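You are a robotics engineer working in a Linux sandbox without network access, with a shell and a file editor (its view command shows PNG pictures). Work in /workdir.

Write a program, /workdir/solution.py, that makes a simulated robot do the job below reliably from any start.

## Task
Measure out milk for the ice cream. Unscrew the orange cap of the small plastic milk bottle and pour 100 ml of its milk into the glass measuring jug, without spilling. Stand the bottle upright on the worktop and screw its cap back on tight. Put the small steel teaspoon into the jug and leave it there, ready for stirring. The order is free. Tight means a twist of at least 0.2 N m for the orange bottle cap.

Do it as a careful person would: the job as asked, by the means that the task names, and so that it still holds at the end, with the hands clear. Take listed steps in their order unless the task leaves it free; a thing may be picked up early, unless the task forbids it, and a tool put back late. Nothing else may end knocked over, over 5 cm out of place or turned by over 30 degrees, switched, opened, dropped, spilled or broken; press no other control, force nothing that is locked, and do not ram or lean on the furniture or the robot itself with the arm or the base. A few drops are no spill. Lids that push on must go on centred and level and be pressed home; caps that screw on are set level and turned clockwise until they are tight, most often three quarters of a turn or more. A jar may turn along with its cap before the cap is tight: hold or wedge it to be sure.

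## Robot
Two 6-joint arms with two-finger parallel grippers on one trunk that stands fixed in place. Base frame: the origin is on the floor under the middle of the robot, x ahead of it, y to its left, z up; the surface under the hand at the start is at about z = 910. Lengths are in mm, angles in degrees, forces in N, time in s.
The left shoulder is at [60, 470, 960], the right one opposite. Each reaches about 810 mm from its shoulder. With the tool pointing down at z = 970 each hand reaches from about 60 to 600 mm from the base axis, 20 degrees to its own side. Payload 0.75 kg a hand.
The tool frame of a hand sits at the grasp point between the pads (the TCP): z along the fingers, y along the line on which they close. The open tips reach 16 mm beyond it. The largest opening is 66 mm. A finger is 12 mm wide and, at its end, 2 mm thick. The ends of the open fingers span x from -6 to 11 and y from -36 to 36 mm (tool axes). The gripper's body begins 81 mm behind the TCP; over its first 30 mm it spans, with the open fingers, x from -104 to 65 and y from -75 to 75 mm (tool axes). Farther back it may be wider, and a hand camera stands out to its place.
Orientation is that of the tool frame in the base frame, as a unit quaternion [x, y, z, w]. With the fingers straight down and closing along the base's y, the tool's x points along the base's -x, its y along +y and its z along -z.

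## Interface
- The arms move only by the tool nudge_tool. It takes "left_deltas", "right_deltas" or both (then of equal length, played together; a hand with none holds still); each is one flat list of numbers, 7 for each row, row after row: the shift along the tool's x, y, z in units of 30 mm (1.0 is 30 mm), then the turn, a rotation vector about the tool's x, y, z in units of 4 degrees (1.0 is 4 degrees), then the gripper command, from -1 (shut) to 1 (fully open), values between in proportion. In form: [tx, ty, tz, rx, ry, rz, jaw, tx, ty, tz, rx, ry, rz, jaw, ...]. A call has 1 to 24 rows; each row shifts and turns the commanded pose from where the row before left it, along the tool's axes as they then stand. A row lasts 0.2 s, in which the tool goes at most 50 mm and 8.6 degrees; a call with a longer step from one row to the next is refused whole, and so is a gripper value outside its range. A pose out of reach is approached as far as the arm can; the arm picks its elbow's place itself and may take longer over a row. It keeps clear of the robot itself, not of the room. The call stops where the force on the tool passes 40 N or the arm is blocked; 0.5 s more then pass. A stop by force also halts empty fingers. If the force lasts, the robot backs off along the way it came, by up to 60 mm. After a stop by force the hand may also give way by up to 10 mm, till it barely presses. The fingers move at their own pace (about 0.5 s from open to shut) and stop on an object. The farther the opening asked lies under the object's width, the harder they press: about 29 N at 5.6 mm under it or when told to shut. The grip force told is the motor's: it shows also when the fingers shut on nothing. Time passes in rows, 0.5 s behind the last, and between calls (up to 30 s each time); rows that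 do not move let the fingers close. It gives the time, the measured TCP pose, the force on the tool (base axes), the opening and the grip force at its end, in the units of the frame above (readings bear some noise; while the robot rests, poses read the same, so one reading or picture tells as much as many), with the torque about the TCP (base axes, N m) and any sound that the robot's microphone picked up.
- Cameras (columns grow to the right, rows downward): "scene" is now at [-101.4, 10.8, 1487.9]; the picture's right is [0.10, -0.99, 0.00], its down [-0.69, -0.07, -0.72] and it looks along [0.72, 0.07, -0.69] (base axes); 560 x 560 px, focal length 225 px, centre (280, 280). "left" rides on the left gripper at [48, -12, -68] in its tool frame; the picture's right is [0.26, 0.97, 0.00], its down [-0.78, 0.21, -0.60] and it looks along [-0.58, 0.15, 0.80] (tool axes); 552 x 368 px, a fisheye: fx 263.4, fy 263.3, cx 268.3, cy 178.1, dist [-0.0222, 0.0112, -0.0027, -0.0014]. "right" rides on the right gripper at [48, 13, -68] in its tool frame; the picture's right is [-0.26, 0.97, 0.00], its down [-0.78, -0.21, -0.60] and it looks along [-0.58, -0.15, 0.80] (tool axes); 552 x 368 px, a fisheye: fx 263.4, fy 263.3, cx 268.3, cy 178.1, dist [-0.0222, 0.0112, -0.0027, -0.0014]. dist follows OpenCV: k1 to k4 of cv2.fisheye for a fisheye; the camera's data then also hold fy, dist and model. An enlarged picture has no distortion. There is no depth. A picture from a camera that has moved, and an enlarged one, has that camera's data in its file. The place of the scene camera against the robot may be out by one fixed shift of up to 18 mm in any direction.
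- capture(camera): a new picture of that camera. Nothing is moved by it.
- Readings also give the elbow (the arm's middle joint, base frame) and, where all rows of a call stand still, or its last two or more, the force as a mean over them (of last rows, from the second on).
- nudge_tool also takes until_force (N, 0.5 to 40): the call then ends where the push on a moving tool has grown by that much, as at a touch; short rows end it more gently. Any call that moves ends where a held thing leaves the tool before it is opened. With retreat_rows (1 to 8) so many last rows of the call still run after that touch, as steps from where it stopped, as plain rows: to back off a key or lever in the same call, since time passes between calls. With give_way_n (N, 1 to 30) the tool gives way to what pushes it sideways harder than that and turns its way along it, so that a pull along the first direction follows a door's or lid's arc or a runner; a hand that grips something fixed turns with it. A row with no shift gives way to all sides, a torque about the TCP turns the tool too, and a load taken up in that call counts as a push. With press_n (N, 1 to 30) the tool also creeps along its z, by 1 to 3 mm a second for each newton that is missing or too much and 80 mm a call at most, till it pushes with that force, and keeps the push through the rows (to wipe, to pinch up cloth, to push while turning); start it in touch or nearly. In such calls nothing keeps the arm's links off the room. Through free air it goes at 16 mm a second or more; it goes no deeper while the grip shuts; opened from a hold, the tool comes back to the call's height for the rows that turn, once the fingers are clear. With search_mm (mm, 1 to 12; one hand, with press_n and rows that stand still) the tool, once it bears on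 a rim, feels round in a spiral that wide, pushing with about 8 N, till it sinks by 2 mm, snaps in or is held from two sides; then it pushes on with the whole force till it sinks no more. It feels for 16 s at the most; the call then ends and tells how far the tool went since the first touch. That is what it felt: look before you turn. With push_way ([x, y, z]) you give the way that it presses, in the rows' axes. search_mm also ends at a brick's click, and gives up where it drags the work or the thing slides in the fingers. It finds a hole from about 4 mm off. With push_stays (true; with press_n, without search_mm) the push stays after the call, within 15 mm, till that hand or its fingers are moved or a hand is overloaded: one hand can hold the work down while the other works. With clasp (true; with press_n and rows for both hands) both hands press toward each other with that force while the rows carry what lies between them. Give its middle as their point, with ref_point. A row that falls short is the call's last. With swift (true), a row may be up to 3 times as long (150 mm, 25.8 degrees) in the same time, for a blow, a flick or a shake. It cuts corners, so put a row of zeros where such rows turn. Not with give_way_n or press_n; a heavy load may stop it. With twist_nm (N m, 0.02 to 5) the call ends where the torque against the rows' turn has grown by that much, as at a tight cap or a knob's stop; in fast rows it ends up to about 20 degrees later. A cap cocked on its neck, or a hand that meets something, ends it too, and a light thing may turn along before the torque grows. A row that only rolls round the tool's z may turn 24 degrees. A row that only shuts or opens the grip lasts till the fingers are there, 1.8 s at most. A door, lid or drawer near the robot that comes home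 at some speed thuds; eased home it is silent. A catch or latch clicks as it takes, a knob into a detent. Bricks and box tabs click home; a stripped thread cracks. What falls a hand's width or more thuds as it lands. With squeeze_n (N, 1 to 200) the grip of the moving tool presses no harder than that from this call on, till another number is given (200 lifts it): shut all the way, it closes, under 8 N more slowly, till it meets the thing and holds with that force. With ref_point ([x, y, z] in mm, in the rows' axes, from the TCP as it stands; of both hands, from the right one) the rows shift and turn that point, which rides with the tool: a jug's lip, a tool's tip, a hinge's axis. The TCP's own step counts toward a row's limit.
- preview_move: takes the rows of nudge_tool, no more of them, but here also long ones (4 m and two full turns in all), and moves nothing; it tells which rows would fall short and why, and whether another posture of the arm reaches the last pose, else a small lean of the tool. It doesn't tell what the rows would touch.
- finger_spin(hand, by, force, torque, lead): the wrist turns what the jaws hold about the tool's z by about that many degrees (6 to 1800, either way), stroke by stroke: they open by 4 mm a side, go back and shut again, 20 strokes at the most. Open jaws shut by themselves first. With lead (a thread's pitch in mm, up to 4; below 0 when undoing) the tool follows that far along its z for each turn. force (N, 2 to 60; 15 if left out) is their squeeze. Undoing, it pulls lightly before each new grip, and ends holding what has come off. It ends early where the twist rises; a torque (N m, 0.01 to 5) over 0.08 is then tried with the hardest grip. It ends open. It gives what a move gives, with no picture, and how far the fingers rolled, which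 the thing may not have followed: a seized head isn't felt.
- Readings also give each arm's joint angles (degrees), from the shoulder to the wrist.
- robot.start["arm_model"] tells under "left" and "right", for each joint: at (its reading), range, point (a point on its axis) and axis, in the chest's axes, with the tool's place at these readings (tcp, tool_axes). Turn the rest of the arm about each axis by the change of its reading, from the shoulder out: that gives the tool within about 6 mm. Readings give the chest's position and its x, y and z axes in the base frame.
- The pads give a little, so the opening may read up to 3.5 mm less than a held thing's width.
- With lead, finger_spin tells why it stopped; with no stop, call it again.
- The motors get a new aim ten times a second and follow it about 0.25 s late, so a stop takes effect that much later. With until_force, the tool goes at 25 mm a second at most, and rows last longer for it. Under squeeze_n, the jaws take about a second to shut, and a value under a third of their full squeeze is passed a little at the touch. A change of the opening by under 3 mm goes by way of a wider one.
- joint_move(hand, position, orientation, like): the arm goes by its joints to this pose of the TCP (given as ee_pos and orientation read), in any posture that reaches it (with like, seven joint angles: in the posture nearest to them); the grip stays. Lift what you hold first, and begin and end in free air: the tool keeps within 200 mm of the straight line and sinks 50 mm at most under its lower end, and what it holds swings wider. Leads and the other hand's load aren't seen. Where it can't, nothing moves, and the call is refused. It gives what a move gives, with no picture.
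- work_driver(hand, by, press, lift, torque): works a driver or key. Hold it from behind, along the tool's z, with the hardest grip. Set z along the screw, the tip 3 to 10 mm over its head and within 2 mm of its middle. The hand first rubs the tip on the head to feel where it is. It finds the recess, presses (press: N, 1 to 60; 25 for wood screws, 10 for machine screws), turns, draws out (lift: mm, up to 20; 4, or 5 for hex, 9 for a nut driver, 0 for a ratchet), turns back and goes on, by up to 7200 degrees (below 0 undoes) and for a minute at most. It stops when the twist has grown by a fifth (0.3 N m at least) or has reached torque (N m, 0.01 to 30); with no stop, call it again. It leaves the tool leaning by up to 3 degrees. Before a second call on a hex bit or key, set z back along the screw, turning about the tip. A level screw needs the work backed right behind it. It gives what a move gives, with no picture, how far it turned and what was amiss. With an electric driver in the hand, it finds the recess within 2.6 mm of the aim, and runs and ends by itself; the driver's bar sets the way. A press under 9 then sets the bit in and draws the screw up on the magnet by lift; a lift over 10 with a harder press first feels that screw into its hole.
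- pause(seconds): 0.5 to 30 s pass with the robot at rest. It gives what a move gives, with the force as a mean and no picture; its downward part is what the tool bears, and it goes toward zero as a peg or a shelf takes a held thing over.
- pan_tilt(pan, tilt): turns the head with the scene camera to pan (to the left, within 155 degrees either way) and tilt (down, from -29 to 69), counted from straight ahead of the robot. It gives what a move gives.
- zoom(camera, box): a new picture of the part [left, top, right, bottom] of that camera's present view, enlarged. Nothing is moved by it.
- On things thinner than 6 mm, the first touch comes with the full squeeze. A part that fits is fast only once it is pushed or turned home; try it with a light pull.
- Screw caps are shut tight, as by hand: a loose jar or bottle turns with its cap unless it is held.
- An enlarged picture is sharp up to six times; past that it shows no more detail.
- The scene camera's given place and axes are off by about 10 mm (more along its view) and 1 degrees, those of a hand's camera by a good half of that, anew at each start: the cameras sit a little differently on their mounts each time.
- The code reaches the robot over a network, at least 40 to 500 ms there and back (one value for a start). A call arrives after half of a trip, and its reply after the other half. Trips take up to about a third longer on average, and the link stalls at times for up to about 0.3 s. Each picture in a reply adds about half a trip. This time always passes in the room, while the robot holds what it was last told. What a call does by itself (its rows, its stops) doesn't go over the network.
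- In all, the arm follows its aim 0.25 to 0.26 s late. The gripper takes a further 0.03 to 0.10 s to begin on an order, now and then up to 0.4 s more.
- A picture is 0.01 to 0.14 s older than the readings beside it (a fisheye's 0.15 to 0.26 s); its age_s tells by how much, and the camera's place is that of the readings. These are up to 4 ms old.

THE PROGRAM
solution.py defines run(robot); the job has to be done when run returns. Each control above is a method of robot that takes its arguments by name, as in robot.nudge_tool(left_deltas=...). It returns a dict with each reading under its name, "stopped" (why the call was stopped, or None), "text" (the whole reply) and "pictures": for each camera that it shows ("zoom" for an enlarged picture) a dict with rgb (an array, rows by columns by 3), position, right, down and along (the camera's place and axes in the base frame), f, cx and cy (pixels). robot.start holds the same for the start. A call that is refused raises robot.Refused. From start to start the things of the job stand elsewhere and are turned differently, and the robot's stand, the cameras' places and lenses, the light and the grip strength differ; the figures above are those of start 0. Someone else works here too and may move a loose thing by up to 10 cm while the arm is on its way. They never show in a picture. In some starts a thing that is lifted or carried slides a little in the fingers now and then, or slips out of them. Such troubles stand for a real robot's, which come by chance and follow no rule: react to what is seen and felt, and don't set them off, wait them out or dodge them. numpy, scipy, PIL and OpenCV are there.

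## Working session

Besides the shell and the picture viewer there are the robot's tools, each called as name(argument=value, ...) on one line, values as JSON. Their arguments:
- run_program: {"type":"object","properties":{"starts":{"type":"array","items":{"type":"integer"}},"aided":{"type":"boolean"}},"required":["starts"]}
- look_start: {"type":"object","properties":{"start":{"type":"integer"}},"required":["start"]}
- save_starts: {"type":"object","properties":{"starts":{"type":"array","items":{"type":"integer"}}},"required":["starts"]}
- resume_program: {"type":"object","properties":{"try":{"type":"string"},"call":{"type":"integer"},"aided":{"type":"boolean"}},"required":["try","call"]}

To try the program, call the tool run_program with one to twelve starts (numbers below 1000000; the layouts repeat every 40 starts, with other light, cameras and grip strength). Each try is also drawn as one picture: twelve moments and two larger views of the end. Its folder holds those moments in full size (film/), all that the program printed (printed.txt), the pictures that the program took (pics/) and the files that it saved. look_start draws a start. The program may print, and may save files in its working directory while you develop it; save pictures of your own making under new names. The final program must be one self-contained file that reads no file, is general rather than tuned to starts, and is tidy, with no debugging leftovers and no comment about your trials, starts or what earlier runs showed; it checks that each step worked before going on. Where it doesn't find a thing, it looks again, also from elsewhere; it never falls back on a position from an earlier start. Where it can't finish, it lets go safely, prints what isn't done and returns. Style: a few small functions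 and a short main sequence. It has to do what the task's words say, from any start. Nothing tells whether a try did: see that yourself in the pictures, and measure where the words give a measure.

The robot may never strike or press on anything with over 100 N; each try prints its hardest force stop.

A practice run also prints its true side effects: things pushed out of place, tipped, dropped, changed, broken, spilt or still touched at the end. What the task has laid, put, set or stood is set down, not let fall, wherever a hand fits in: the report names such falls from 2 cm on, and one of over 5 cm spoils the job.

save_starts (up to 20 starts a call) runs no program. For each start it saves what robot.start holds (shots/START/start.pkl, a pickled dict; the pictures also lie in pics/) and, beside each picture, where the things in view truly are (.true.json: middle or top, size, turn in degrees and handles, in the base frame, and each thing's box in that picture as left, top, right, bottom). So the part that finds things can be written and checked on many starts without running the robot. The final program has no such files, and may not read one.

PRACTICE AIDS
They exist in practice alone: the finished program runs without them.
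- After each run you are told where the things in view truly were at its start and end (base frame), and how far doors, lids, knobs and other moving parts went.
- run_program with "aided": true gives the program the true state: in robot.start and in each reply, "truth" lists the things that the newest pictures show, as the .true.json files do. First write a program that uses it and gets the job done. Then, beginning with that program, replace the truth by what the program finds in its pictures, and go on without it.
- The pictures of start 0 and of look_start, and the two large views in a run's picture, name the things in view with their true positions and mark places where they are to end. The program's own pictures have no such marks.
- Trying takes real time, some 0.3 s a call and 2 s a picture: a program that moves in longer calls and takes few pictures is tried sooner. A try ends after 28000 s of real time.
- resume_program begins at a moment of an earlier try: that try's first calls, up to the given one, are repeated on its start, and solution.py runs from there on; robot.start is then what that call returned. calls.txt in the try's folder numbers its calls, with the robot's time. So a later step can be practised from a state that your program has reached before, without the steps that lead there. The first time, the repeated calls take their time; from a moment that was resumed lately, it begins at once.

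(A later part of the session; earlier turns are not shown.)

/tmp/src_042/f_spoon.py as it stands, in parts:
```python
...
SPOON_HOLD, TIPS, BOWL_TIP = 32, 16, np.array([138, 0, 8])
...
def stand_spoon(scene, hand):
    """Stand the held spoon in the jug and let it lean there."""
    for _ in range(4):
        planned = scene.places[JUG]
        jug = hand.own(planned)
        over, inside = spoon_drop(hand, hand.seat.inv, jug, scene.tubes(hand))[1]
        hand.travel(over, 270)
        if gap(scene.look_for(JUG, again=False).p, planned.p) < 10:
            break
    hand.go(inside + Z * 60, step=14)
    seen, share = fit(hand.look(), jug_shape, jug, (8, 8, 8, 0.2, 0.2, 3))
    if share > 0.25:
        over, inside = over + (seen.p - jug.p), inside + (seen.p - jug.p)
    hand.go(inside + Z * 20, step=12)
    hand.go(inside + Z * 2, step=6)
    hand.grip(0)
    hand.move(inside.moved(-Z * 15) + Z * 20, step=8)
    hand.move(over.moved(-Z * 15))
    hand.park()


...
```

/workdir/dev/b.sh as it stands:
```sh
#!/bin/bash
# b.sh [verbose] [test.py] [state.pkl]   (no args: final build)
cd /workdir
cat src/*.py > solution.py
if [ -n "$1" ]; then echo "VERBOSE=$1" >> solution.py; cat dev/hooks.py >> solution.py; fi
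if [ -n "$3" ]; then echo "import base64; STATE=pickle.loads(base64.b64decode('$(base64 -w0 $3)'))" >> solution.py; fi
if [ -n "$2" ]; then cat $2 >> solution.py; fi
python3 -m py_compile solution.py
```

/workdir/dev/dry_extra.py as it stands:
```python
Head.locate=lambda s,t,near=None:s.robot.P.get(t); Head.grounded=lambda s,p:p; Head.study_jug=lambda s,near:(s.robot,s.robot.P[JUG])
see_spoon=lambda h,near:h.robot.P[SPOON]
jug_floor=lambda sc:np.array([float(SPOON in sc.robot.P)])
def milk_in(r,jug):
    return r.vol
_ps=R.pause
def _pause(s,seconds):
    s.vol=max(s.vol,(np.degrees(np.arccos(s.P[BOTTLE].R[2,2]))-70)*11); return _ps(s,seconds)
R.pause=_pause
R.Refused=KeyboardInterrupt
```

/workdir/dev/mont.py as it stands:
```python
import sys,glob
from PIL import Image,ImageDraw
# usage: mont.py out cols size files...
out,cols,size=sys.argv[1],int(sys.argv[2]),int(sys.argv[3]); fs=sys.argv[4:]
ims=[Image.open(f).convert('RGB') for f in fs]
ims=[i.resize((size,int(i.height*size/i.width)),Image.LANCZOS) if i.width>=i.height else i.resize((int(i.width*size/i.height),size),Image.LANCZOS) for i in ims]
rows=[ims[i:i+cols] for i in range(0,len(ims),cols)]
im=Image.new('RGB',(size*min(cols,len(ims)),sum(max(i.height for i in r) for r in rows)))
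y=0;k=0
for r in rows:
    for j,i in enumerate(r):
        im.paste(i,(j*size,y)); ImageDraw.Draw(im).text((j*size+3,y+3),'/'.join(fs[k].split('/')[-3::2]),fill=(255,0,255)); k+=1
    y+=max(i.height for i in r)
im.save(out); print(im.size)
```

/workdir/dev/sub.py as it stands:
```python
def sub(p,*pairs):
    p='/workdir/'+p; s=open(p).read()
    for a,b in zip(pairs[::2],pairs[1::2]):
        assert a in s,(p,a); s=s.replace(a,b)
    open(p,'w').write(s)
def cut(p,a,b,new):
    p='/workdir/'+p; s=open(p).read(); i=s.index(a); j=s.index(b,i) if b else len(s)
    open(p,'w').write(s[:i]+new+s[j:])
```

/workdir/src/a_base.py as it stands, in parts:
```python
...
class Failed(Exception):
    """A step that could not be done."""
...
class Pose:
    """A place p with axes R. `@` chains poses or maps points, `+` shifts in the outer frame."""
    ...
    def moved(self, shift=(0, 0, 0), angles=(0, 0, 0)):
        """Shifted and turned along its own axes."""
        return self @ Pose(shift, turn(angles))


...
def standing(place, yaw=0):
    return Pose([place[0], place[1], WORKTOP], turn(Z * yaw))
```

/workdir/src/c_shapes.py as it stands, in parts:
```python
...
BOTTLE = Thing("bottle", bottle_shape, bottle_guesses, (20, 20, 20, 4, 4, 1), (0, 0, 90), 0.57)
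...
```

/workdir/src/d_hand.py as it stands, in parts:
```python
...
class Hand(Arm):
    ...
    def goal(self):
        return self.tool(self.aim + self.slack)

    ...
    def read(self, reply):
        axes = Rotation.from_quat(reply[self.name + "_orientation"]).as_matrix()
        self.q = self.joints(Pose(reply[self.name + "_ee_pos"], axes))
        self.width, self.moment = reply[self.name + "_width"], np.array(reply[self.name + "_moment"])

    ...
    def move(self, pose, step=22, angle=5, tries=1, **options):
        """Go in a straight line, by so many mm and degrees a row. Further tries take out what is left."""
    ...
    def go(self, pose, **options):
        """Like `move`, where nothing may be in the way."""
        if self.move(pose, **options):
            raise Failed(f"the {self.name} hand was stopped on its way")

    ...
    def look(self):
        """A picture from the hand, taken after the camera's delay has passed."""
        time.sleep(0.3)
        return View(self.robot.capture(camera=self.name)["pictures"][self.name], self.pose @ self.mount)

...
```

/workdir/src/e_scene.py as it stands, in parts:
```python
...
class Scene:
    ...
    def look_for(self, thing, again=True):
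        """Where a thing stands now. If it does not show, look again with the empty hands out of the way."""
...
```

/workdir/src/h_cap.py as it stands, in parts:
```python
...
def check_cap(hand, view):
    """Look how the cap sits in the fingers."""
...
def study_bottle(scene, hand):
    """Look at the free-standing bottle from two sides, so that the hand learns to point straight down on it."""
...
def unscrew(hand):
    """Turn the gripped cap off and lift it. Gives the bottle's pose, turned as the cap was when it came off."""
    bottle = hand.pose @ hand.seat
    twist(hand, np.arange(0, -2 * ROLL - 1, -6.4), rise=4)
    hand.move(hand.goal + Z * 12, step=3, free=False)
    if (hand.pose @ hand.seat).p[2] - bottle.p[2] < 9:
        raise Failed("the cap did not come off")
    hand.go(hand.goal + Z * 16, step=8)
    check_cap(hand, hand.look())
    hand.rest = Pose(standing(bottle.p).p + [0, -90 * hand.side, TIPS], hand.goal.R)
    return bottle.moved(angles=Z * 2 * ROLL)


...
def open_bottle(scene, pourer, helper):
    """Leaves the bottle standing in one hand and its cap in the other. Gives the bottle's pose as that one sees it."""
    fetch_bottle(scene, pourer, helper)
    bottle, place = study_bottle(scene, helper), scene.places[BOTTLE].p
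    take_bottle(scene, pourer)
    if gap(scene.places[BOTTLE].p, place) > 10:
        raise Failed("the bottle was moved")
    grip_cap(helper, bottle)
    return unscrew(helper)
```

resume_program(try="051_start146", call=302, aided=true)

```text
start 146: the program ran to its end; ended at 463 s after 12 calls; force stops 1, the hardest at 40 N; side effects: small milk is still touched; small milk/cap is still touched; picture: runs/054_start146/film.png
truly, at the start (base frame, mm): small milk bottle middle [414.0, -201.0, 1000.0], turned -76.0 degrees; glass measuring jug middle [580.0, -64.0, 968.0], turned 11.0 degrees; quartz worktop top [630.0, -40.0, 910.0], turned -90.0 degrees; teaspoon middle [377.0, 169.0, 917.0], turned -104.0 degrees; orange bottle cap middle [414.0, -201.0, 1085.0], turned -76.0 degrees; steel pot middle [661.0, 466.0, 1000.0], turned -64.0 degrees; black pot trivet middle [620.0, 550.0, 919.0], turned -90.0 degrees; top left drawer unit drawer middle [472.0, 622.0, 779.0], slid to 0.0 (shut 0.0, open 475.0)
truly, at the end (base frame, mm): small milk bottle middle [370.0, 144.0, 1000.0], turned -41.0 degrees; glass measuring jug middle [580.0, -64.0, 968.0], turned 11.0 degrees; quartz worktop top [630.0, -40.0, 910.0], turned -90.0 degrees; teaspoon middle [381.0, 108.0, 917.0], turned 33.0 degrees; orange bottle cap middle [371.0, 144.0, 1089.0], turned -172.0 degrees; latex finger cot middle [766.0, 1.0, 916.0], turned -28.0 degrees
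truly, parts that move: top left drawer unit drawer slides from 0 (shut) to 475 (open) mm: 0 at the start, 0 to 0 on the way, 0 at the end
press [369.2, 142.2, 1093.4] 39.2 [13.2, -15.4, 22.5] -0.08 R [347.7, 177.9, 986.3] cap [370.0, 144.0, 1088.0] -30.0 1 b [370.0, 144.0, 1000.0] -41.0 0 None
press [370.0, 141.7, 1093.6] 39.0 [13.1, -15.8, 27.8] -0.13 R [347.5, 178.1, 986.4] cap [370.0, 145.0, 1088.0] 21.0 1 b [370.0, 144.0, 1000.0] -41.0 0 None
press [371.0, 142.8, 1093.7] 38.9 [9.2, -11.3, 28.2] -0.15 R [347.1, 178.4, 986.6] cap [369.0, 145.0, 1088.0] 73.0 1 b [369.0, 144.0, 1000.0] -41.0 1 None
press [371.8, 144.3, 1092.9] 38.6 [9.1, -9.1, 30.8] -0.17 R [347.2, 178.5, 986.6] cap [369.0, 145.0, 1088.0] 124.0 1 b [369.0, 144.0, 1000.0] -41.0 1 None
  460 STOPPED stopped in row 4 (left hand): the force on the tool passed its limit at 40 N (the readings are from after the 
press [371.6, 144.3, 1092.8] 38.6 [-3.8, 3.5, -2.6] 0.01 R [347.2, 178.5, 986.5] cap [369.0, 145.0, 1088.0] 138.0 1 b [370.0, 144.0, 1000.0] -41.0 0 stopped in row 4 (left hand): the force on the tool passed its limit at 40 N (the readings are from after the stop); the commanded pose is now the measured one
press [372.5, 145.1, 1093.2] 38.6 [9.2, -11.3, 19.4] -0.05 R [347.8, 178.1, 986.2] cap [371.0, 144.0, 1089.0] -172.0 3 b [370.0, 144.0, 1000.0] -41.0 0 None
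```

```bash
cd /workdir/runs/051_start146 && python3 ../../dev/mont.py /tmp/a.png 3 520 f219_bottle.jpg f274_bottle.jpg f326_bottle.jpg f208_bottle.jpg f263_bottle.jpg f315_bottle.jpg
```

```text
(1560, 866)
```

View /tmp/a.png

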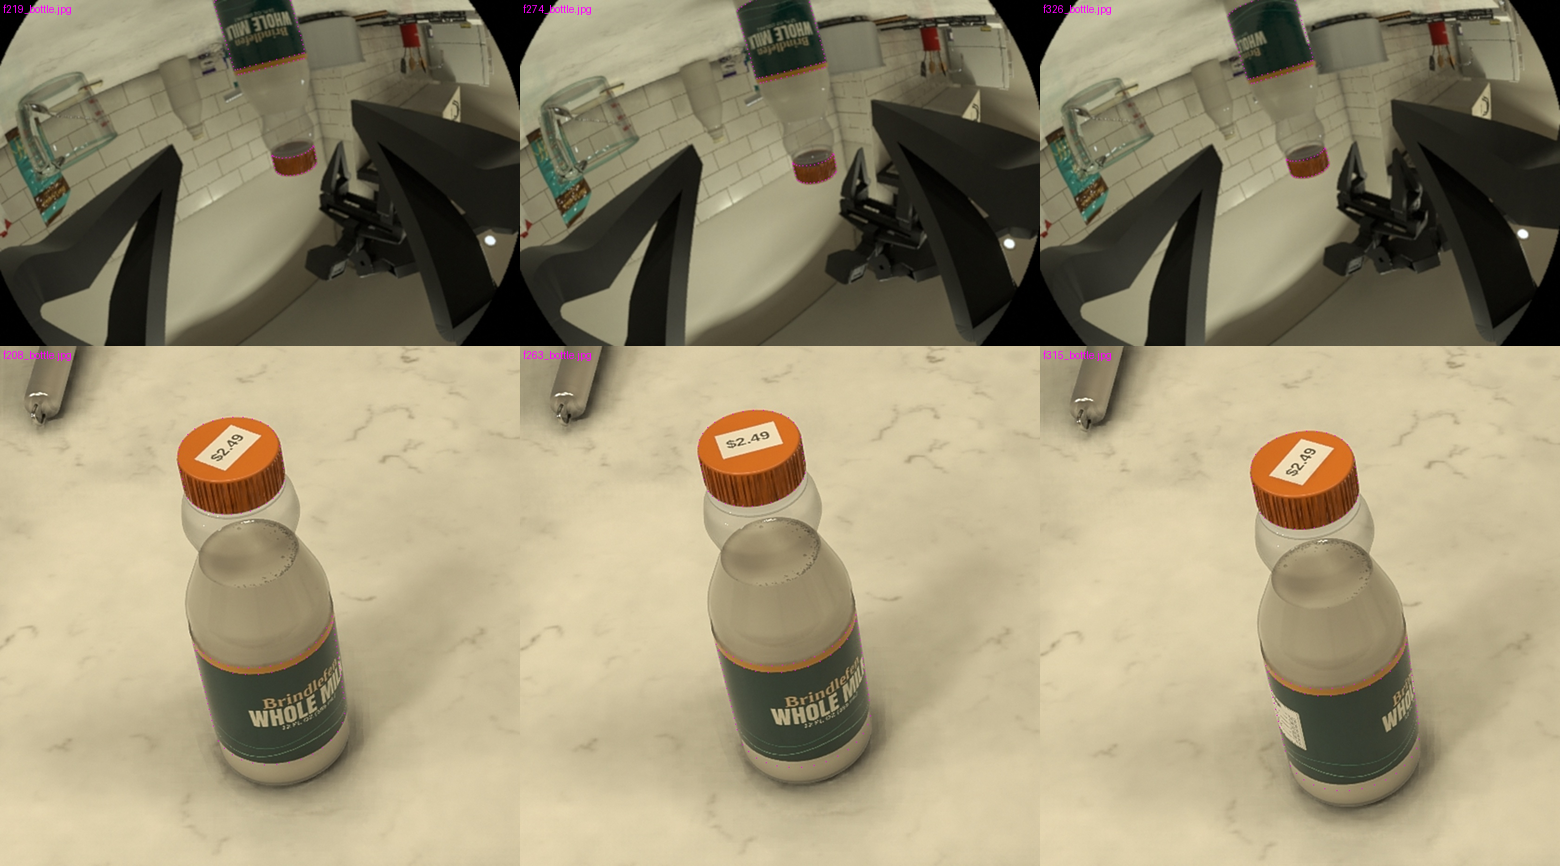

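```bash
cd /workdir && python3 - <<'E'
exec(open('dev/sub.py').read())
sub('src/h_cap.py','''    hand.move(hand.goal + Z * 12, step=3, free=False)
    if (hand.pose @ hand.seat).p[2] - bottle.p[2] < 9:
        raise Failed("the cap did not come off")
    hand.go(hand.goal + Z * 16, step=8)
    check_cap(hand, hand.look())
    hand.rest = Pose(standing(bottle.p).p + [0, -90 * hand.side, TIPS], hand.goal.R)
''','''    hand.move(hand.goal + Z * 28, step=3, free=False)
    if (hand.pose @ hand.seat).p[2] - bottle.p[2] < 16:
        raise Failed("the cap did not come off")
    hand.rest = Pose(standing(bottle.p).p + [0, -90 * hand.side, TIPS], hand.goal.R)
    check_cap(hand, hand.look())
''','''    bottle, place = study_bottle(scene, helper), scene.places[BOTTLE].p
''','''    place = scene.look_for(BOTTLE, again=False).p
    bottle = study_bottle(scene, helper)
''')
E
cd runs/051_start161; awk '$1+0<100' log.txt | grep -v -E "TEXT|slack" | cut -c1-170 | tail -n 42; grep "find jug" log.txt | awk '{print $1,$5,$6,$7,$8,$9,$10,$11,$12}' | sed -n '8,14p'
```

```text
  37.6#24 l p=[ 439.3   73.2 1028.7] dp=[-3.5  1.2  2. ] dR=[-0.   0.2 -0.2] q=[  47   38   40   -2   96 -157] F=[3.6, -4.3, 8.4] M=[0.33, 0.21, -0.01] w=66.0
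  37.6#25 find teaspoon 0.73 [473.5  50.3 906.1] r[ -0.   -0.1 156.9] 
  41.2#26 l p=[445.7  64.4 969.9] dp=[1.2 1.8 2.2] dR=[0.1 0.  0.3] q=[  48   39   49   -2   86 -154] F=[3.8, -3.1, 6.3] M=[0.2, 0.37, -0.04] w=66.0
  41.2#27 find teaspoon 0.73 [474.2  49.  909.9] r[  0.1  -0.2 157.1] 
  44.6#28 l p=[444.3  63.9 942.1] dp=[1.7 1.6 2.3] dR=[-0.  -0.1  0.1] q=[  48   39   55   -2   80 -154] F=[20.0, -21.2, 2.5] M=[0.35, 0.17, -0.01] w=25.9
  45.5#29 l p=[444.1  64.  936.7] dp=[1.5 1.7 1.9] dR=[-0.1 -0.2 -0.1] q=[  48   39   56   -2   79 -154] F=[18.6, -19.2, 2.9] M=[0.36, 0.2, -0.01] w=25.9
  46.4#30 l p=[444.4  63.1 934.4] dp=[1.8 0.8 4.6] dR=[-0.4 -0.4 -0.1] q=[  48   39   57   -2   78 -154] F=[16.4, -18.3, 4.1] M=[0.35, 0.2, 0.0] w=25.9
  47.3#31 l p=[444.1  63.7 929.9] dp=[1.5 1.4 5.1] dR=[-0.3 -0.4  0.4] q=[  48   39   57   -2   77 -153] F=[4.6, -7.6, 14.8] M=[0.39, 0.13, 0.11] w=26.0
  48.2#32 l p=[444.2  63.5 929.9] dp=[ 1.6  1.2 10. ] dR=[-0.5 -0.6  0.5] q=[  48   39   58   -2   77 -153] F=[6.6, -7.6, 21.0] M=[0.57, 0.36, 0.1] w=26.4
  49.1#33 l touch True [1.5 1.3 4. ]
  50.0#34 l p=[444.1  63.7 929.9] dp=[-0.1  0.2 -0. ] dR=[ 0.  0. -0.] q=[  48   38   58   -2   77 -153] F=[2.0, -5.1, 11.2] M=[0.36, 0.14, 0.06] w=26.2
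  51.5#35 l grip -1 7.0
  53.2#36 l p=[445.9  67.2 964.1] dp=[-0.5  2.4 -5.7] dR=[ 0.7  0.4 -0.2] q=[  48   38   52   -3   84 -154] F=[-2.3, 0.5, -8.3] M=[-0.31, -0.24, -0.01] w=7.0
  56.2#37 l p=[ 382.   136.8 1165. ] dp=[ 2.  -0.9  1.8] dR=[-0.5 -0.3  0.2] q=[  48   23   37   -3  112 -156] F=[15.8, -15.8, 11.5] M=[-0.3, -0.17, -0.02] w=6.9
  59.9#38 l p=[ 581.1  -43.7 1175.6] dp=[ 0.4  0.3 -4.4] dR=[0.3 0.4 0.2] q=[  50   42   40  -56   25 -123] F=[-1.0, 0.5, 4.3] M=[0.08, 0.25, 0.31] w=6.9
  60.9#39 l p=[ 579.4  -45.7 1153. ] dp=[-1.3 -1.8  1.8] dR=[-0.2  0.1 -0.4] q=[  50   41   46  -69   21 -109] F=[16.9, -22.4, -1.7] M=[0.05, 0.16, 0.36] w=6.9
  60.9#40 find jug 0.57 [583.9 -53.9 909.9] r[  0.    0.  -92.4] 
  63.7#41 l p=[ 595.9  -50.  1070.3] dp=[ 0.9  0.8 -4.4] dR=[ 0.7  0.1 -0.1] q=[  49   49   38  -38   29 -138] F=[-6.4, 7.6, 0.4] M=[-0.08, -0.2, -0.13] w=6.9
  63.7#42 fit jug_shape 0.38 [595.9 -66.  913.2] r[ -0.3   0.2 -91.5] d [ -3.5 -11.1   3.2]
  65.9#43 l p=[ 595.7  -63.3 1038. ] dp=[ 1.5  1.6 -0. ] dR=[-0.1  0.2  0. ] q=[  50   52   38  -44   27 -131] F=[-15.6, 21.9, 0.6] M=[0.19, 0.29, 0.29] w=6.9
  67.4#44 l p=[ 596.6  -64.1 1031.9] dp=[ 2.4  0.8 11.8] dR=[-1.1 -0.7  0.4] q=[  50   53   39  -50   26 -125] F=[5.8, -8.4, 9.3] M=[0.2, 0.63, 0.37] w=6.9
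  69.1#45 l grip 0 32.7
  70.6#46 l p=[ 583.5  -54.8 1040.2] dp=[ 1.7  2.9 -2.4] dR=[0.3 0.1 0.5] q=[  50   47   47  -52   26 -123] F=[17.6, -23.4, -3.6] M=[-0.23, -0.13, -0.25] w=33.1
  72.6#47 l p=[ 560.2  -50.1 1155. ] dp=[-4.1 -2.6 -0.3] dR=[ 0.1  0.2 -0.8] q=[  52   38   51  -74   22 -104] F=[2.7, -3.4, -5.9] M=[0.08, 0.07, 0.35] w=33.1
  80.2#49 l p=[ 301.9  470.1 1157.9] dp=[ 1.9  0.1 -2.1] dR=[ 0.1 -0.   0.6] q=[  0 -19  91   1 109   1] F=[10.6, -0.6, 8.9] M=[0.12, -0.4, 0.0] w=66.4
  80.2#50 find jug 0.75 [568.7 -58.7 909.9] r[   0.    -0.  -105.8] 
  80.2#50 jug floor change 0.231
  80.2#51 find jug 0.75 [568.8 -58.7 909.8] r[   0.    -0.  -105.9] 
  80.2#52 find jug 0.75 [568.8 -58.7 909.8] r[   0.    -0.  -105.8] 
  80.2#53 find bottle 0.79 [ 542.  -347.1  906.7] r[ 0.1 -0.   0. ] 
  80.2#54 find bottle 0.79 [ 542.  -347.1  906.7] r[ 0.  -0.   0.1] 
  88.7#55 r p=[ 372.8 -321.8 1157. ] dp=[-0.6  2.  -3. ] dR=[-0.9  0.2 -0. ] q=[ 56 -27 128 -82  62  95] F=[6.6, 8.2, 4.4] M=[0.01, 0.11, -0.06] w=66.0
  90.8#56 r p=[ 372.6 -322.3 1013.2] dp=[-0.8  1.5 -0.1] dR=[0.  0.4 0.1] q=[  55  -12  147 -100   62  134] F=[1.8, 0.7, 7.0] M=[0.06, 0.3, 0.17] w=66.0
  91.8#57 r p=[ 372.4 -322.4 1011.8] dp=[-1.   1.4 -1.5] dR=[-0.2  0.3  0.2] q=[  55  -12  147 -101   62  134] F=[1.7, -0.2, 6.3] M=[0.09, 0.25, 0.1] w=66.0
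  91.8#58 find bottle 0.84 [ 545.  -351.6  918. ] r[-0.4 -0.1  0.1] 
  91.8#59 find bottle 0.79 [ 542.  -347.1  906.7] r[ 0.1 -0.   0.2] 
  93.9#60 r p=[ 379.5 -329.6 1011.7] dp=[ 0.5 -1.2 -1.6] dR=[-0.3 -0.1  0.1] q=[  53  -12  146 -103   62  134] F=[-6.1, -8.2, 0.8] M=[0.2, 0.29, 0.14] w=66.0
  93.9#61 find bottle 0.84 [ 541.9 -352.2  909.4] r[0.2 0.8 0.2] 
  96.3#62 r p=[ 445.7 -339.7  998.3] dp=[-0.6 -0.5 -0.4] dR=[ 0.4  0.1 -0.2] q=[  40   -3  140 -115   54  141] F=[-9.5, -6.1, 1.6] M=[-0.05, -0.18, -0.21] w=66.0
  96.3#63 find bottle 0.84 [ 538.4 -352.8  908.1] r[0.2 1.  0.1] 
  98.2#64 r p=[ 484.5 -345.   990.8] dp=[ 0.4 -0.3  0.3] dR=[ 0.  -0.1  0.1] q=[  34    3  135 -123   50  144] F=[-10.1, -3.9, 1.4] M=[-0.05, -0.19, -0.23] w=66.0
  98.2#65 find bottle 0.82 [ 539.8 -352.3  909.5] r[ 0.5  1.1 -0.2] 
80.2#51 [568.8 -58.7 909.8] r[ 0. -0. -105.9] 
80.2#52 [568.8 -58.7 909.8] r[ 0. -0. -105.8] 
216.3#144 [568.6 -58.7 909.9] r[ 0. -0. -105.9] 
232.5#149 [568.8 -58.7 909.9] r[ 0. -0. -106.2] 
247.5#155 [568.8 -58.7 909.8] r[ 0. -0.1 -106.1] 
262.6#161 [568.8 -58.7 909.8] r[ 0. -0.1 -106.1] 
277.2#167 [568.9 -58.7 909.7] r[ 0. -0.1 -106.2] 
```

```bash
cd /workdir && python3 - <<'E'
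exec(open('dev/sub.py').read())
sub('src/f_spoon.py','''    hand.move(inside.moved(-Z * 15) + Z * 20, step=8)
''','''    hand.move(inside + Z * 35, step=7)
''')
E
cd runs; python3 ../dev/mont.py /tmp/a.png 4 380 $(for r in 051_start1{42,61,40,71,67,43,50}; do ls $r/f*_milk.jpg | tail -1; done)
```

```text
(1520, 760)
```

View /tmp/a.png

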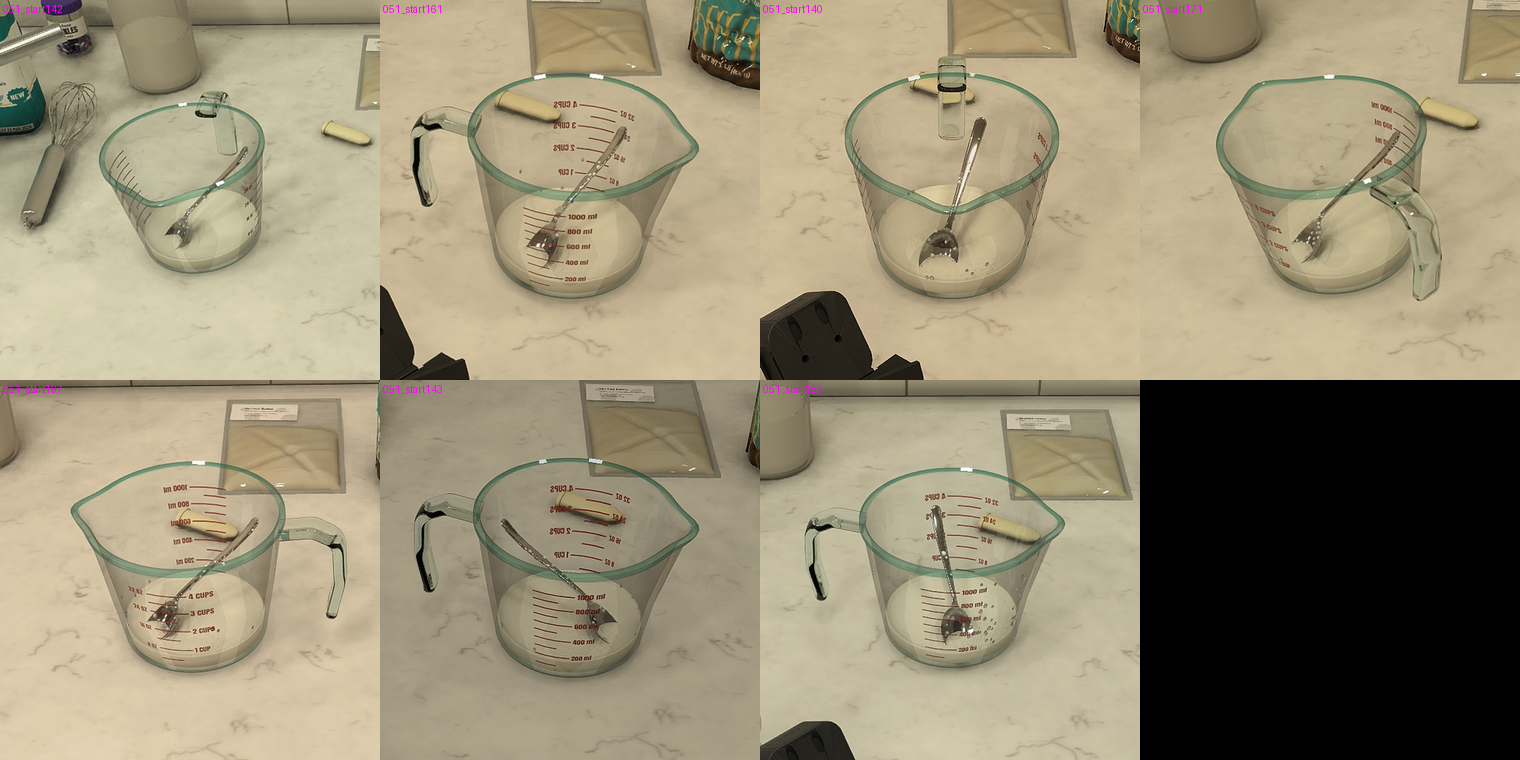

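```bash
cd /workdir && dev/b.sh && timeout 400 python3 dev/dry.py - "[0,26]"; dev/b.sh 0
```

```text
The jug holds 96 ml.
All done.
0 134 350 {'arms': '13@screw_on'} 
The jug holds 96 ml.
All done.
26 156 368 {'arms': '13@screw_on'} 
```

run_program(starts=[160,162,163,166,170,172,174,176,177,178,179,181])

```text
start 160: the program ran to its end; ended at 465 s after 258 calls; force stops 0; side effects: none; picture: runs/055_start160/film.png
truly, at the start (base frame, mm): small milk bottle middle [647.0, -234.0, 1000.0], turned -5.0 degrees; glass measuring jug middle [625.0, 109.0, 968.0], turned -84.0 degrees; quartz worktop top [630.0, -40.0, 910.0], turned -90.0 degrees; teaspoon middle [464.0, 175.0, 917.0], turned -118.0 degrees; steel pot middle [661.0, 466.0, 1000.0], turned -64.0 degrees; orange bottle cap middle [647.0, -234.0, 1085.0], turned -5.0 degrees; top left drawer unit drawer middle [472.0, 622.0, 779.0], slid to 0.0 (shut 0.0, open 475.0)
truly, at the end (base frame, mm): small milk bottle middle [382.0, -127.0, 1000.0], turned 20.0 degrees; glass measuring jug middle [625.0, 109.0, 968.0], turned -84.0 degrees; quartz worktop top [630.0, -40.0, 910.0], turned -90.0 degrees; teaspoon middle [629.0, 79.0, 957.0], turned 120.0 degrees; orange bottle cap middle [382.0, -127.0, 1085.0], turned 67.0 degrees; steel pot middle [661.0, 466.0, 1000.0], turned -64.0 degrees; black pot trivet middle [620.0, 550.0, 919.0], turned -90.0 degrees
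truly, parts that move: top left drawer unit drawer slides from 0 (shut) to 475 (open) mm: 0 at the start, 0 to 0 on the way, 0 at the end
  379 milk [0, 0, 0, 0, 0, 20, 60, 82, 103, 102] 78.4
The jug holds 102 ml.
  423 r set_cap_on True [2.6 2.5 3.2]
  442 tight [-0.2  0.1  0.6]
All done.

start 162: the program ran to its end; ended at 463 s after 245 calls; force stops 0; side effects: none; picture: runs/055_start162/film.png
truly, at the start (base frame, mm): small milk bottle middle [490.0, 34.0, 1000.0], turned 94.0 degrees; glass measuring jug middle [673.0, 197.0, 968.0], turned -73.0 degrees; quartz worktop top [680.0, 110.0, 910.0], turned -90.0 degrees; teaspoon middle [338.0, 224.0, 917.0], turned -50.0 degrees; top right drawer unit drawer middle [522.0, -556.0, 779.0], slid to 0.0 (shut 0.0, open 475.0)
truly, at the end (base frame, mm): small milk bottle middle [334.0, -121.0, 1000.0], turned 70.0 degrees; glass measuring jug middle [673.0, 197.0, 968.0], turned -73.0 degrees; quartz worktop top [680.0, 110.0, 910.0], turned -90.0 degrees; teaspoon middle [683.0, 168.0, 957.0], turned 132.0 degrees; orange bottle cap middle [334.0, -121.0, 1085.0], turned 121.0 degrees; top right drawer unit drawer middle [522.0, -556.0, 779.0], slid to 0.0 (shut 0.0, open 475.0)
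truly, parts that move: top right drawer unit drawer slides from 0 (shut) to 475 (open) mm: 0 at the start, 0 to 0 on the way, 0 at the end; left base cupboard door turns from 0 (shut) to 108 (open) degrees: 0 at the start, 0 to 0 on the way, 0 at the end
  394 milk [0, 0, 0, 0, 0, 19, 68, 88, 98, 95] 77.7
The jug holds 95 ml.
  420 r set_cap_on True [-1.1 -0.3  3.5]
  440 tight [0.1 0.1 0.3]
All done.

start 163: the program ran to its end; ended at 465 s after 252 calls; force stops 0; side effects: none; picture: runs/055_start163/film.png
truly, at the start (base frame, mm): small milk bottle middle [426.0, -93.0, 1000.0], turned 88.0 degrees; glass measuring jug middle [595.0, 115.0, 968.0], turned 47.0 degrees; quartz worktop top [630.0, 10.0, 910.0], turned -90.0 degrees; teaspoon middle [371.0, 29.0, 917.0], turned 24.0 degrees; steel pot middle [661.0, 516.0, 1000.0], turned -64.0 degrees; orange bottle cap middle [426.0, -93.0, 1085.0], turned 88.0 degrees; black pot trivet middle [620.0, 600.0, 919.0], turned -90.0 degrees
truly, at the end (base frame, mm): small milk bottle middle [350.0, -118.0, 1000.0], turned 103.0 degrees; glass measuring jug middle [595.0, 115.0, 968.0], turned 47.0 degrees; quartz worktop top [630.0, 10.0, 910.0], turned -90.0 degrees; teaspoon middle [618.0, 130.0, 957.0], turned 133.0 degrees; orange bottle cap middle [350.0, -118.0, 1085.0], turned 152.0 degrees; steel pot middle [661.0, 516.0, 1000.0], turned -64.0 degrees; black pot trivet middle [620.0, 600.0, 919.0], turned -90.0 degrees
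  398 milk [0, 0, 0, 0, 0, 0, 50, 80, 86, 103, 102] 79.5
The jug holds 102 ml.
  423 r set_cap_on True [-1.2 -1.2  6. ]
  442 tight [0.1 0.1 0.5]
All done.

start 166: the program ran to its end; ended at 456 s after 255 calls; force stops 0; side effects: none; picture: runs/055_start166/film.png
truly, at the start (base frame, mm): small milk bottle middle [414.0, -130.0, 1000.0], turned -128.0 degrees; glass measuring jug middle [607.0, 61.0, 968.0], turned -75.0 degrees; quartz worktop top [630.0, 10.0, 910.0], turned -90.0 degrees; teaspoon middle [443.0, 217.0, 917.0], turned -111.0 degrees; orange bottle cap middle [414.0, -130.0, 1085.0], turned -128.0 degrees; steel pot middle [661.0, 516.0, 1000.0], turned -64.0 degrees; black pot trivet middle [620.0, 600.0, 919.0], turned -90.0 degrees
truly, at the end (base frame, mm): small milk bottle middle [333.0, -149.0, 1000.0], turned -112.0 degrees; glass measuring jug middle [607.0, 61.0, 968.0], turned -75.0 degrees; quartz worktop top [630.0, 10.0, 910.0], turned -90.0 degrees; teaspoon middle [617.0, 33.0, 957.0], turned 152.0 degrees; orange bottle cap middle [333.0, -149.0, 1085.0], turned -61.0 degrees; steel pot middle [661.0, 516.0, 1000.0], turned -64.0 degrees; black pot trivet middle [620.0, 600.0, 919.0], turned -90.0 degrees
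truly, parts that move: top left drawer unit drawer slides from 0 (shut) to 475 (open) mm: 0 at the start, 0 to 0 on the way, 0 at the end
  390 milk [0, 0, 0, 0, 0, 0, 51, 81, 96, 98, 96] 78.9
The jug holds 96 ml.
  414 r set_cap_on True [1.5 1.9 3.7]
  433 tight [ 0.4 -0.   0.5]
All done.

start 170: the program ran to its end; ended at 442 s after 265 calls; force stops 0; side effects: none; picture: runs/055_start170/film.png
truly, at the start (base frame, mm): small milk bottle middle [446.0, -112.0, 1000.0], turned -41.0 degrees; glass measuring jug middle [517.0, 120.0, 968.0], turned -13.0 degrees; quartz worktop top [630.0, -40.0, 910.0], turned -90.0 degrees; teaspoon middle [302.0, 77.0, 917.0], turned -20.0 degrees; steel pot middle [661.0, 466.0, 1000.0], turned -64.0 degrees; orange bottle cap middle [446.0, -112.0, 1085.0], turned -41.0 degrees; black pot trivet middle [620.0, 550.0, 919.0], turned -90.0 degrees; top left drawer unit drawer middle [472.0, 622.0, 779.0], slid to 0.0 (shut 0.0, open 475.0)
truly, at the end (base frame, mm): small milk bottle middle [363.0, -132.0, 1000.0], turned -37.0 degrees; glass measuring jug middle [517.0, 120.0, 968.0], turned -13.0 degrees; quartz worktop top [630.0, -40.0, 910.0], turned -90.0 degrees; teaspoon middle [542.0, 109.0, 957.0], turned 123.0 degrees; orange bottle cap middle [363.0, -132.0, 1085.0], turned 14.0 degrees; steel pot middle [661.0, 466.0, 1000.0], turned -64.0 degrees; black pot trivet middle [620.0, 550.0, 919.0], turned -90.0 degrees
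truly, parts that move: top left drawer unit drawer slides from 0 (shut) to 475 (open) mm: 0 at the start, 0 to 0 on the way, 0 at the end; left base cupboard door turns from 0 (shut) to 108 (open) degrees: 0 at the start, 0 to 0 on the way, 0 at the end
  363 milk [0, 0, 0, 0, 0, 0, 51, 84, 98, 97] 78.7
The jug holds 97 ml.
  402 r set_cap_on True [-1.9  0.6  8.2]
  421 tight [-0.4  0.3  0.2]
All done.

start 172: the program ran to its end; ended at 513 s after 259 calls; force stops 0; side effects: none; picture: runs/055_start172/film.png
truly, at the start (base frame, mm): small milk bottle middle [478.0, -71.0, 1000.0], turned -77.0 degrees; glass measuring jug middle [618.0, 130.0, 968.0], turned -67.0 degrees; quartz worktop top [630.0, 60.0, 910.0], turned -90.0 degrees; teaspoon middle [409.0, 276.0, 917.0], turned -43.0 degrees; steel pot middle [661.0, 566.0, 1000.0], turned -64.0 degrees; black pot trivet middle [620.0, 650.0, 919.0], turned -90.0 degrees; top right drawer unit drawer middle [472.0, -606.0, 779.0], slid to 0.0 (shut 0.0, open 475.0); orange bottle cap middle [478.0, -71.0, 1085.0], turned -77.0 degrees
truly, at the end (base frame, mm): small milk bottle middle [361.0, -138.0, 1000.0], turned -76.0 degrees; glass measuring jug middle [618.0, 130.0, 968.0], turned -67.0 degrees; quartz worktop top [630.0, 60.0, 910.0], turned -90.0 degrees; teaspoon middle [633.0, 110.0, 958.0], turned 173.0 degrees; orange bottle cap middle [361.0, -138.0, 1085.0], turned -23.0 degrees; steel pot middle [661.0, 566.0, 1000.0], turned -64.0 degrees; top right drawer unit drawer middle [472.0, -606.0, 779.0], slid to 0.0 (shut 0.0, open 475.0); black pot trivet middle [620.0, 650.0, 919.0], turned -90.0 degrees
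truly, parts that move: top right drawer unit drawer slides from 0 (shut) to 475 (open) mm: 0 at the start, 0 to 0 on the way, 0 at the end; left base cupboard door turns from 0 (shut) to 108 (open) degrees: 0 at the start, 0 to 0 on the way, 0 at the end
  435 milk [0, 0, 0, 0, 0, 23, 60, 81, 92, 103, 103] 78.7
The jug holds 103 ml.
  468 r set_cap_on True [0.9 1.8 3. ]
  488 tight [-0.2  0.3  0.4]
All done.

start 174: the program ran to its end; ended at 436 s after 245 calls; force stops 0; side effects: none; picture: runs/055_start174/film.png
truly, at the start (base frame, mm): small milk bottle middle [595.0, 10.0, 1000.0], turned -21.0 degrees; glass measuring jug middle [607.0, 180.0, 968.0], turned -107.0 degrees; quartz worktop top [630.0, 60.0, 910.0], turned -90.0 degrees; teaspoon middle [350.0, 84.0, 917.0], turned 91.0 degrees; steel pot middle [661.0, 566.0, 1000.0], turned -64.0 degrees; black pot trivet middle [620.0, 650.0, 919.0], turned -90.0 degrees; top right drawer unit drawer middle [472.0, -606.0, 779.0], slid to 0.0 (shut 0.0, open 475.0)
truly, at the end (base frame, mm): small milk bottle middle [358.0, -118.0, 1000.0], turned 7.0 degrees; glass measuring jug middle [607.0, 180.0, 968.0], turned -107.0 degrees; quartz worktop top [630.0, 60.0, 910.0], turned -90.0 degrees; teaspoon middle [603.0, 152.0, 958.0], turned 129.0 degrees; orange bottle cap middle [358.0, -118.0, 1085.0], turned 62.0 degrees; steel pot middle [661.0, 566.0, 1000.0], turned -64.0 degrees; top right drawer unit drawer middle [472.0, -606.0, 779.0], slid to 0.0 (shut 0.0, open 475.0); black pot trivet middle [620.0, 650.0, 919.0], turned -90.0 degrees
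truly, parts that move: top right drawer unit drawer slides from 0 (shut) to 475 (open) mm: 0 at the start, 0 to 0 on the way, 0 at the end
  366 milk [0, 0, 0, 0, 0, 15, 59, 87, 99, 98] 78.2
The jug holds 98 ml.
  394 r set_cap_on True [-0.4  2.   3.7]
  414 tight [ 0.1 -0.5  0.5]
All done.

start 176: the program ran to its end; ended at 474 s after 248 calls; force stops 0; side effects: none; picture: runs/055_start176/film.png
truly, at the start (base frame, mm): small milk bottle middle [516.0, -76.0, 1000.0], turned 176.0 degrees; glass measuring jug middle [622.0, 151.0, 968.0], turned -92.0 degrees; quartz worktop top [630.0, 60.0, 910.0], turned -90.0 degrees; teaspoon middle [310.0, 92.0, 917.0], turned 167.0 degrees; steel pot middle [661.0, 566.0, 1000.0], turned -64.0 degrees; black pot trivet middle [620.0, 650.0, 919.0], turned -90.0 degrees; top right drawer unit drawer middle [472.0, -606.0, 779.0], slid to 0.0 (shut 0.0, open 475.0)
truly, at the end (base frame, mm): small milk bottle middle [346.0, -129.0, 1000.0], turned -173.0 degrees; glass measuring jug middle [621.0, 151.0, 968.0], turned -92.0 degrees; quartz worktop top [630.0, 60.0, 910.0], turned -90.0 degrees; teaspoon middle [625.0, 123.0, 957.0], turned 133.0 degrees; orange bottle cap middle [346.0, -129.0, 1085.0], turned -123.0 degrees; steel pot middle [661.0, 566.0, 1000.0], turned -64.0 degrees; top right drawer unit drawer middle [472.0, -606.0, 779.0], slid to 0.0 (shut 0.0, open 475.0); black pot trivet middle [620.0, 650.0, 919.0], turned -90.0 degrees
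truly, parts that move: top right drawer unit drawer slides from 0 (shut) to 475 (open) mm: 0 at the start, 0 to 0 on the way, 0 at the end; left base cupboard door turns from 0 (shut) to 108 (open) degrees: 0 at the start, 0 to 0 on the way, 0 at the end
  402 milk [0, 0, 0, 0, 0, 15, 49, 85, 97, 96] 78.8
The jug holds 96 ml.
  432 r set_cap_on True [-1.4  0.1  4.3]
  451 tight [-0.1  0.2  0. ]
All done.

start 177: the program ran to its end; ended at 448 s after 253 calls; force stops 0; side effects: none; picture: runs/055_start177/film.png
truly, at the start (base frame, mm): small milk bottle middle [598.0, -88.0, 1000.0], turned -168.0 degrees; glass measuring jug middle [591.0, 78.0, 968.0], turned 78.0 degrees; quartz worktop top [630.0, -40.0, 910.0], turned -90.0 degrees; teaspoon middle [410.0, 107.0, 917.0], turned -82.0 degrees; steel pot middle [661.0, 466.0, 1000.0], turned -64.0 degrees; top left drawer unit drawer middle [472.0, 622.0, 779.0], slid to 0.0 (shut 0.0, open 475.0)
truly, at the end (base frame, mm): small milk bottle middle [365.0, -124.0, 1000.0], turned -158.0 degrees; glass measuring jug middle [591.0, 78.0, 968.0], turned 78.0 degrees; quartz worktop top [630.0, -40.0, 910.0], turned -90.0 degrees; teaspoon middle [600.0, 97.0, 957.0], turned 127.0 degrees; orange bottle cap middle [365.0, -124.0, 1085.0], turned -107.0 degrees; steel pot middle [661.0, 466.0, 1000.0], turned -64.0 degrees
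truly, parts that move: top left drawer unit drawer slides from 0 (shut) to 475 (open) mm: 0 at the start, 0 to 0 on the way, 0 at the end; left base cupboard door turns from 0 (shut) to 108 (open) degrees: 0 at the start, 0 to 0 on the way, 0 at the end; kitchen scale tare button slides from 0 (shut) to 2 (open) mm: -0 at the start, -0 to -0 on the way, -0 at the end
  383 milk [0, 0, 0, 0, 0, 21, 54, 77, 96, 103, 102] 79.0
The jug holds 102 ml.
  407 r set_cap_on True [-0.9  1.5  5.1]
  426 tight [0.  0.1 0.5]
All done.

start 178: the program ran to its end; ended at 466 s after 250 calls; force stops 0; side effects: none; picture: runs/055_start178/film.png
truly, at the start (base frame, mm): small milk bottle middle [502.0, -117.0, 1000.0], turned 131.0 degrees; glass measuring jug middle [622.0, 113.0, 968.0], turned 91.0 degrees; quartz worktop top [630.0, -40.0, 910.0], turned -90.0 degrees; teaspoon middle [398.0, 198.0, 917.0], turned -78.0 degrees; steel pot middle [661.0, 466.0, 1000.0], turned -64.0 degrees; black pot trivet middle [620.0, 550.0, 919.0], turned -90.0 degrees; orange bottle cap middle [502.0, -117.0, 1085.0], turned 131.0 degrees; top left drawer unit drawer middle [472.0, 622.0, 779.0], slid to 0.0 (shut 0.0, open 475.0)
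truly, at the end (base frame, mm): small milk bottle middle [344.0, -133.0, 1000.0], turned 138.0 degrees; glass measuring jug middle [622.0, 113.0, 968.0], turned 91.0 degrees; quartz worktop top [630.0, -40.0, 910.0], turned -90.0 degrees; teaspoon middle [628.0, 134.0, 957.0], turned 134.0 degrees; orange bottle cap middle [344.0, -133.0, 1085.0], turned -165.0 degrees; steel pot middle [661.0, 466.0, 1000.0], turned -64.0 degrees; black pot trivet middle [620.0, 550.0, 919.0], turned -90.0 degrees
truly, parts that move: top left drawer unit drawer slides from 0 (shut) to 475 (open) mm: 0 at the start, 0 to 0 on the way, 0 at the end; left base cupboard door turns from 0 (shut) to 108 (open) degrees: 0 at the start, 0 to 0 on the way, 0 at the end
  400 milk [0, 0, 0, 0, 0, 24, 64, 81, 96, 103, 100] 78.3
The jug holds 100 ml.
  425 r set_cap_on True [ 0.2 -0.6  2.6]
  444 tight [ 0.6 -0.1  0.1]
All done.

start 179: the program ran to its end; ended at 438 s after 252 calls; force stops 0; side effects: none; picture: runs/055_start179/film.png
truly, at the start (base frame, mm): small milk bottle middle [413.0, -32.0, 1000.0], turned -83.0 degrees; glass measuring jug middle [590.0, 223.0, 968.0], turned -97.0 degrees; quartz worktop top [630.0, 60.0, 910.0], turned -90.0 degrees; teaspoon middle [408.0, 136.0, 917.0], turned 69.0 degrees; steel pot middle [661.0, 566.0, 1000.0], turned -64.0 degrees; black pot trivet middle [620.0, 650.0, 919.0], turned -90.0 degrees; top right drawer unit drawer middle [472.0, -606.0, 779.0], slid to 0.0 (shut 0.0, open 475.0)
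truly, at the end (base frame, mm): small milk bottle middle [371.0, -138.0, 1000.0], turned -86.0 degrees; glass measuring jug middle [590.0, 223.0, 968.0], turned -97.0 degrees; quartz worktop top [630.0, 60.0, 910.0], turned -90.0 degrees; teaspoon middle [589.0, 193.0, 957.0], turned 131.0 degrees; orange bottle cap middle [371.0, -138.0, 1085.0], turned -37.0 degrees; steel pot middle [661.0, 566.0, 1000.0], turned -64.0 degrees; top right drawer unit drawer middle [472.0, -606.0, 779.0], slid to 0.0 (shut 0.0, open 475.0); black pot trivet middle [620.0, 650.0, 919.0], turned -90.0 degrees
truly, parts that move: top right drawer unit drawer slides from 0 (shut) to 475 (open) mm: 0 at the start, 0 to 0 on the way, 0 at the end
  369 milk [0, 0, 0, 0, 0, 15, 56, 86, 103, 102] 78.4
The jug holds 102 ml.
  390 r set_cap_on False [ 1.6 -1.1 14.4]
  397 r set_cap_on True [0.7 0.3 2.9]
  416 tight [-0.1  0.3  0.6]
All done.

start 181: the program ran to its end; ended at 419 s after 271 calls; force stops 0; side effects: none; picture: runs/055_start181/film.png
truly, at the start (base frame, mm): small milk bottle middle [485.0, -122.0, 1000.0], turned 122.0 degrees; glass measuring jug middle [626.0, 143.0, 968.0], turned -5.0 degrees; quartz worktop top [630.0, -40.0, 910.0], turned -90.0 degrees; teaspoon middle [332.0, 182.0, 917.0], turned 176.0 degrees; steel pot middle [661.0, 466.0, 1000.0], turned -64.0 degrees; orange bottle cap middle [485.0, -122.0, 1085.0], turned 122.0 degrees; top left drawer unit drawer middle [472.0, 622.0, 779.0], slid to 0.0 (shut 0.0, open 475.0)
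truly, at the end (base frame, mm): small milk bottle middle [344.0, -128.0, 1000.0], turned 120.0 degrees; glass measuring jug middle [626.0, 143.0, 968.0], turned -5.0 degrees; quartz worktop top [630.0, -40.0, 910.0], turned -90.0 degrees; teaspoon middle [652.0, 135.0, 957.0], turned 125.0 degrees; orange bottle cap middle [344.0, -128.0, 1085.0], turned 120.0 degrees; steel pot middle [661.0, 466.0, 1000.0], turned -64.0 degrees
truly, parts that move: top left drawer unit drawer slides from 0 (shut) to 475 (open) mm: 0 at the start, 0 to 0 on the way, 0 at the end; left base cupboard door turns from 0 (shut) to 108 (open) degrees: 0 at the start, 0 to 0 on the way, 0 at the end; kitchen scale tare button slides from 0 (shut) to 2 (open) mm: -0 at the start, -0 to -0 on the way, -0 at the end
Trying again, as the bottle slid in the fingers.
Trying again, as the right hand did not see the cap.
Trying again, as the right hand did not see the cap.
Trying again, as the right hand did not see the cap.
Giving up, as the right hand did not see the cap.
Not done: pour the milk.
```

```bash
cd /workdir/runs/055_start181 && grep -E "cap_shape|PRINT|find bottle" log.txt | cut -c1-130 | tail -n 22; python3 ../../dev/mont.py /tmp/a.png 2 640 $(ls f*_cap_shape.jpg | head -2)
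```

```text
 295.6#197 find bottle 0.68 [ 315.8 -129.5  911.6] r[-0.2  0.2 -0. ] 
 295.6#198 find bottle 0.72 [ 358.1 -123.2  904.1] r[ 0.5  0.6 -0.1] 
 306.4#202 find bottle 0.8 [ 361.1 -134.   911. ] r[ 0.1  0.3 -0.1] 
 307.9#204 find bottle 0.78 [ 360.9 -133.3  909.7] r[ 0.3  0.3 -0.1] 
 309.9#206 find bottle 0.77 [ 358.4 -132.2  910.1] r[ 0.3  0.6 -0.1] 
 313.2#210 find bottle 0.75 [ 358.1 -132.4  909.6] r[ 0.3  0.5 -0.1] 
 316.4#214 find bottle 0.68 [ 358.4 -131.4  909.6] r[ 0.6  0.5 -0.1] 
 331.5#223 fit cap_shape 0.11 [ 306.  -129.5  910.5] r[ 0.  -0.   0.3] d [-2.1 -1.2  0.5]
 332.8#224 PRINT Trying again, as the right hand did not see the cap.
 351.2#233 find bottle 0.73 [ 359.1 -124.4  904.5] r[ 0.4  0.5 -0.1] 
 351.2#234 find bottle 0.73 [ 359.1 -124.3  904.4] r[ 0.4  0.5 -0.1] 
 358.8#237 find bottle 0.68 [ 294.8 -119.7  909.1] r[-0.   1.2 -0.1] 
 364.8#239 find bottle 0.67 [ 309.9 -130.6  910.6] r[-0.2  0.1 -0. ] 
 364.8#240 find bottle 0.72 [ 359.1 -124.3  904.3] r[ 0.4  0.6 -0.3] 
 375.6#244 find bottle 0.8 [ 364.6 -134.2  911.5] r[ 0.1  0.3 -0.2] 
 377.1#246 find bottle 0.78 [ 363.7 -133.6  910.3] r[ 0.1  0.3 -0.2] 
 379.2#248 find bottle 0.77 [ 361.2 -131.9  909.4] r[ 0.4  0.5 -0.2] 
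 380.9#250 find bottle 0.77 [ 361.  -131.6  909.6] r[ 0.5  0.4 -0.2] 
 383.9#254 find bottle 0.69 [ 361.1 -132.1  909.7] r[ 0.4  0.6 -0.2] 
 398.8#263 fit cap_shape 0.11 [ 298.4 -130.8  910.5] r[ 0.  -0.   0.5] d [-3.6 -0.6  0.5]
 400.2#264 PRINT Giving up, as the right hand did not see the cap.
 418.6#271 PRINT Not done: pour the milk.
(1280, 426)
```

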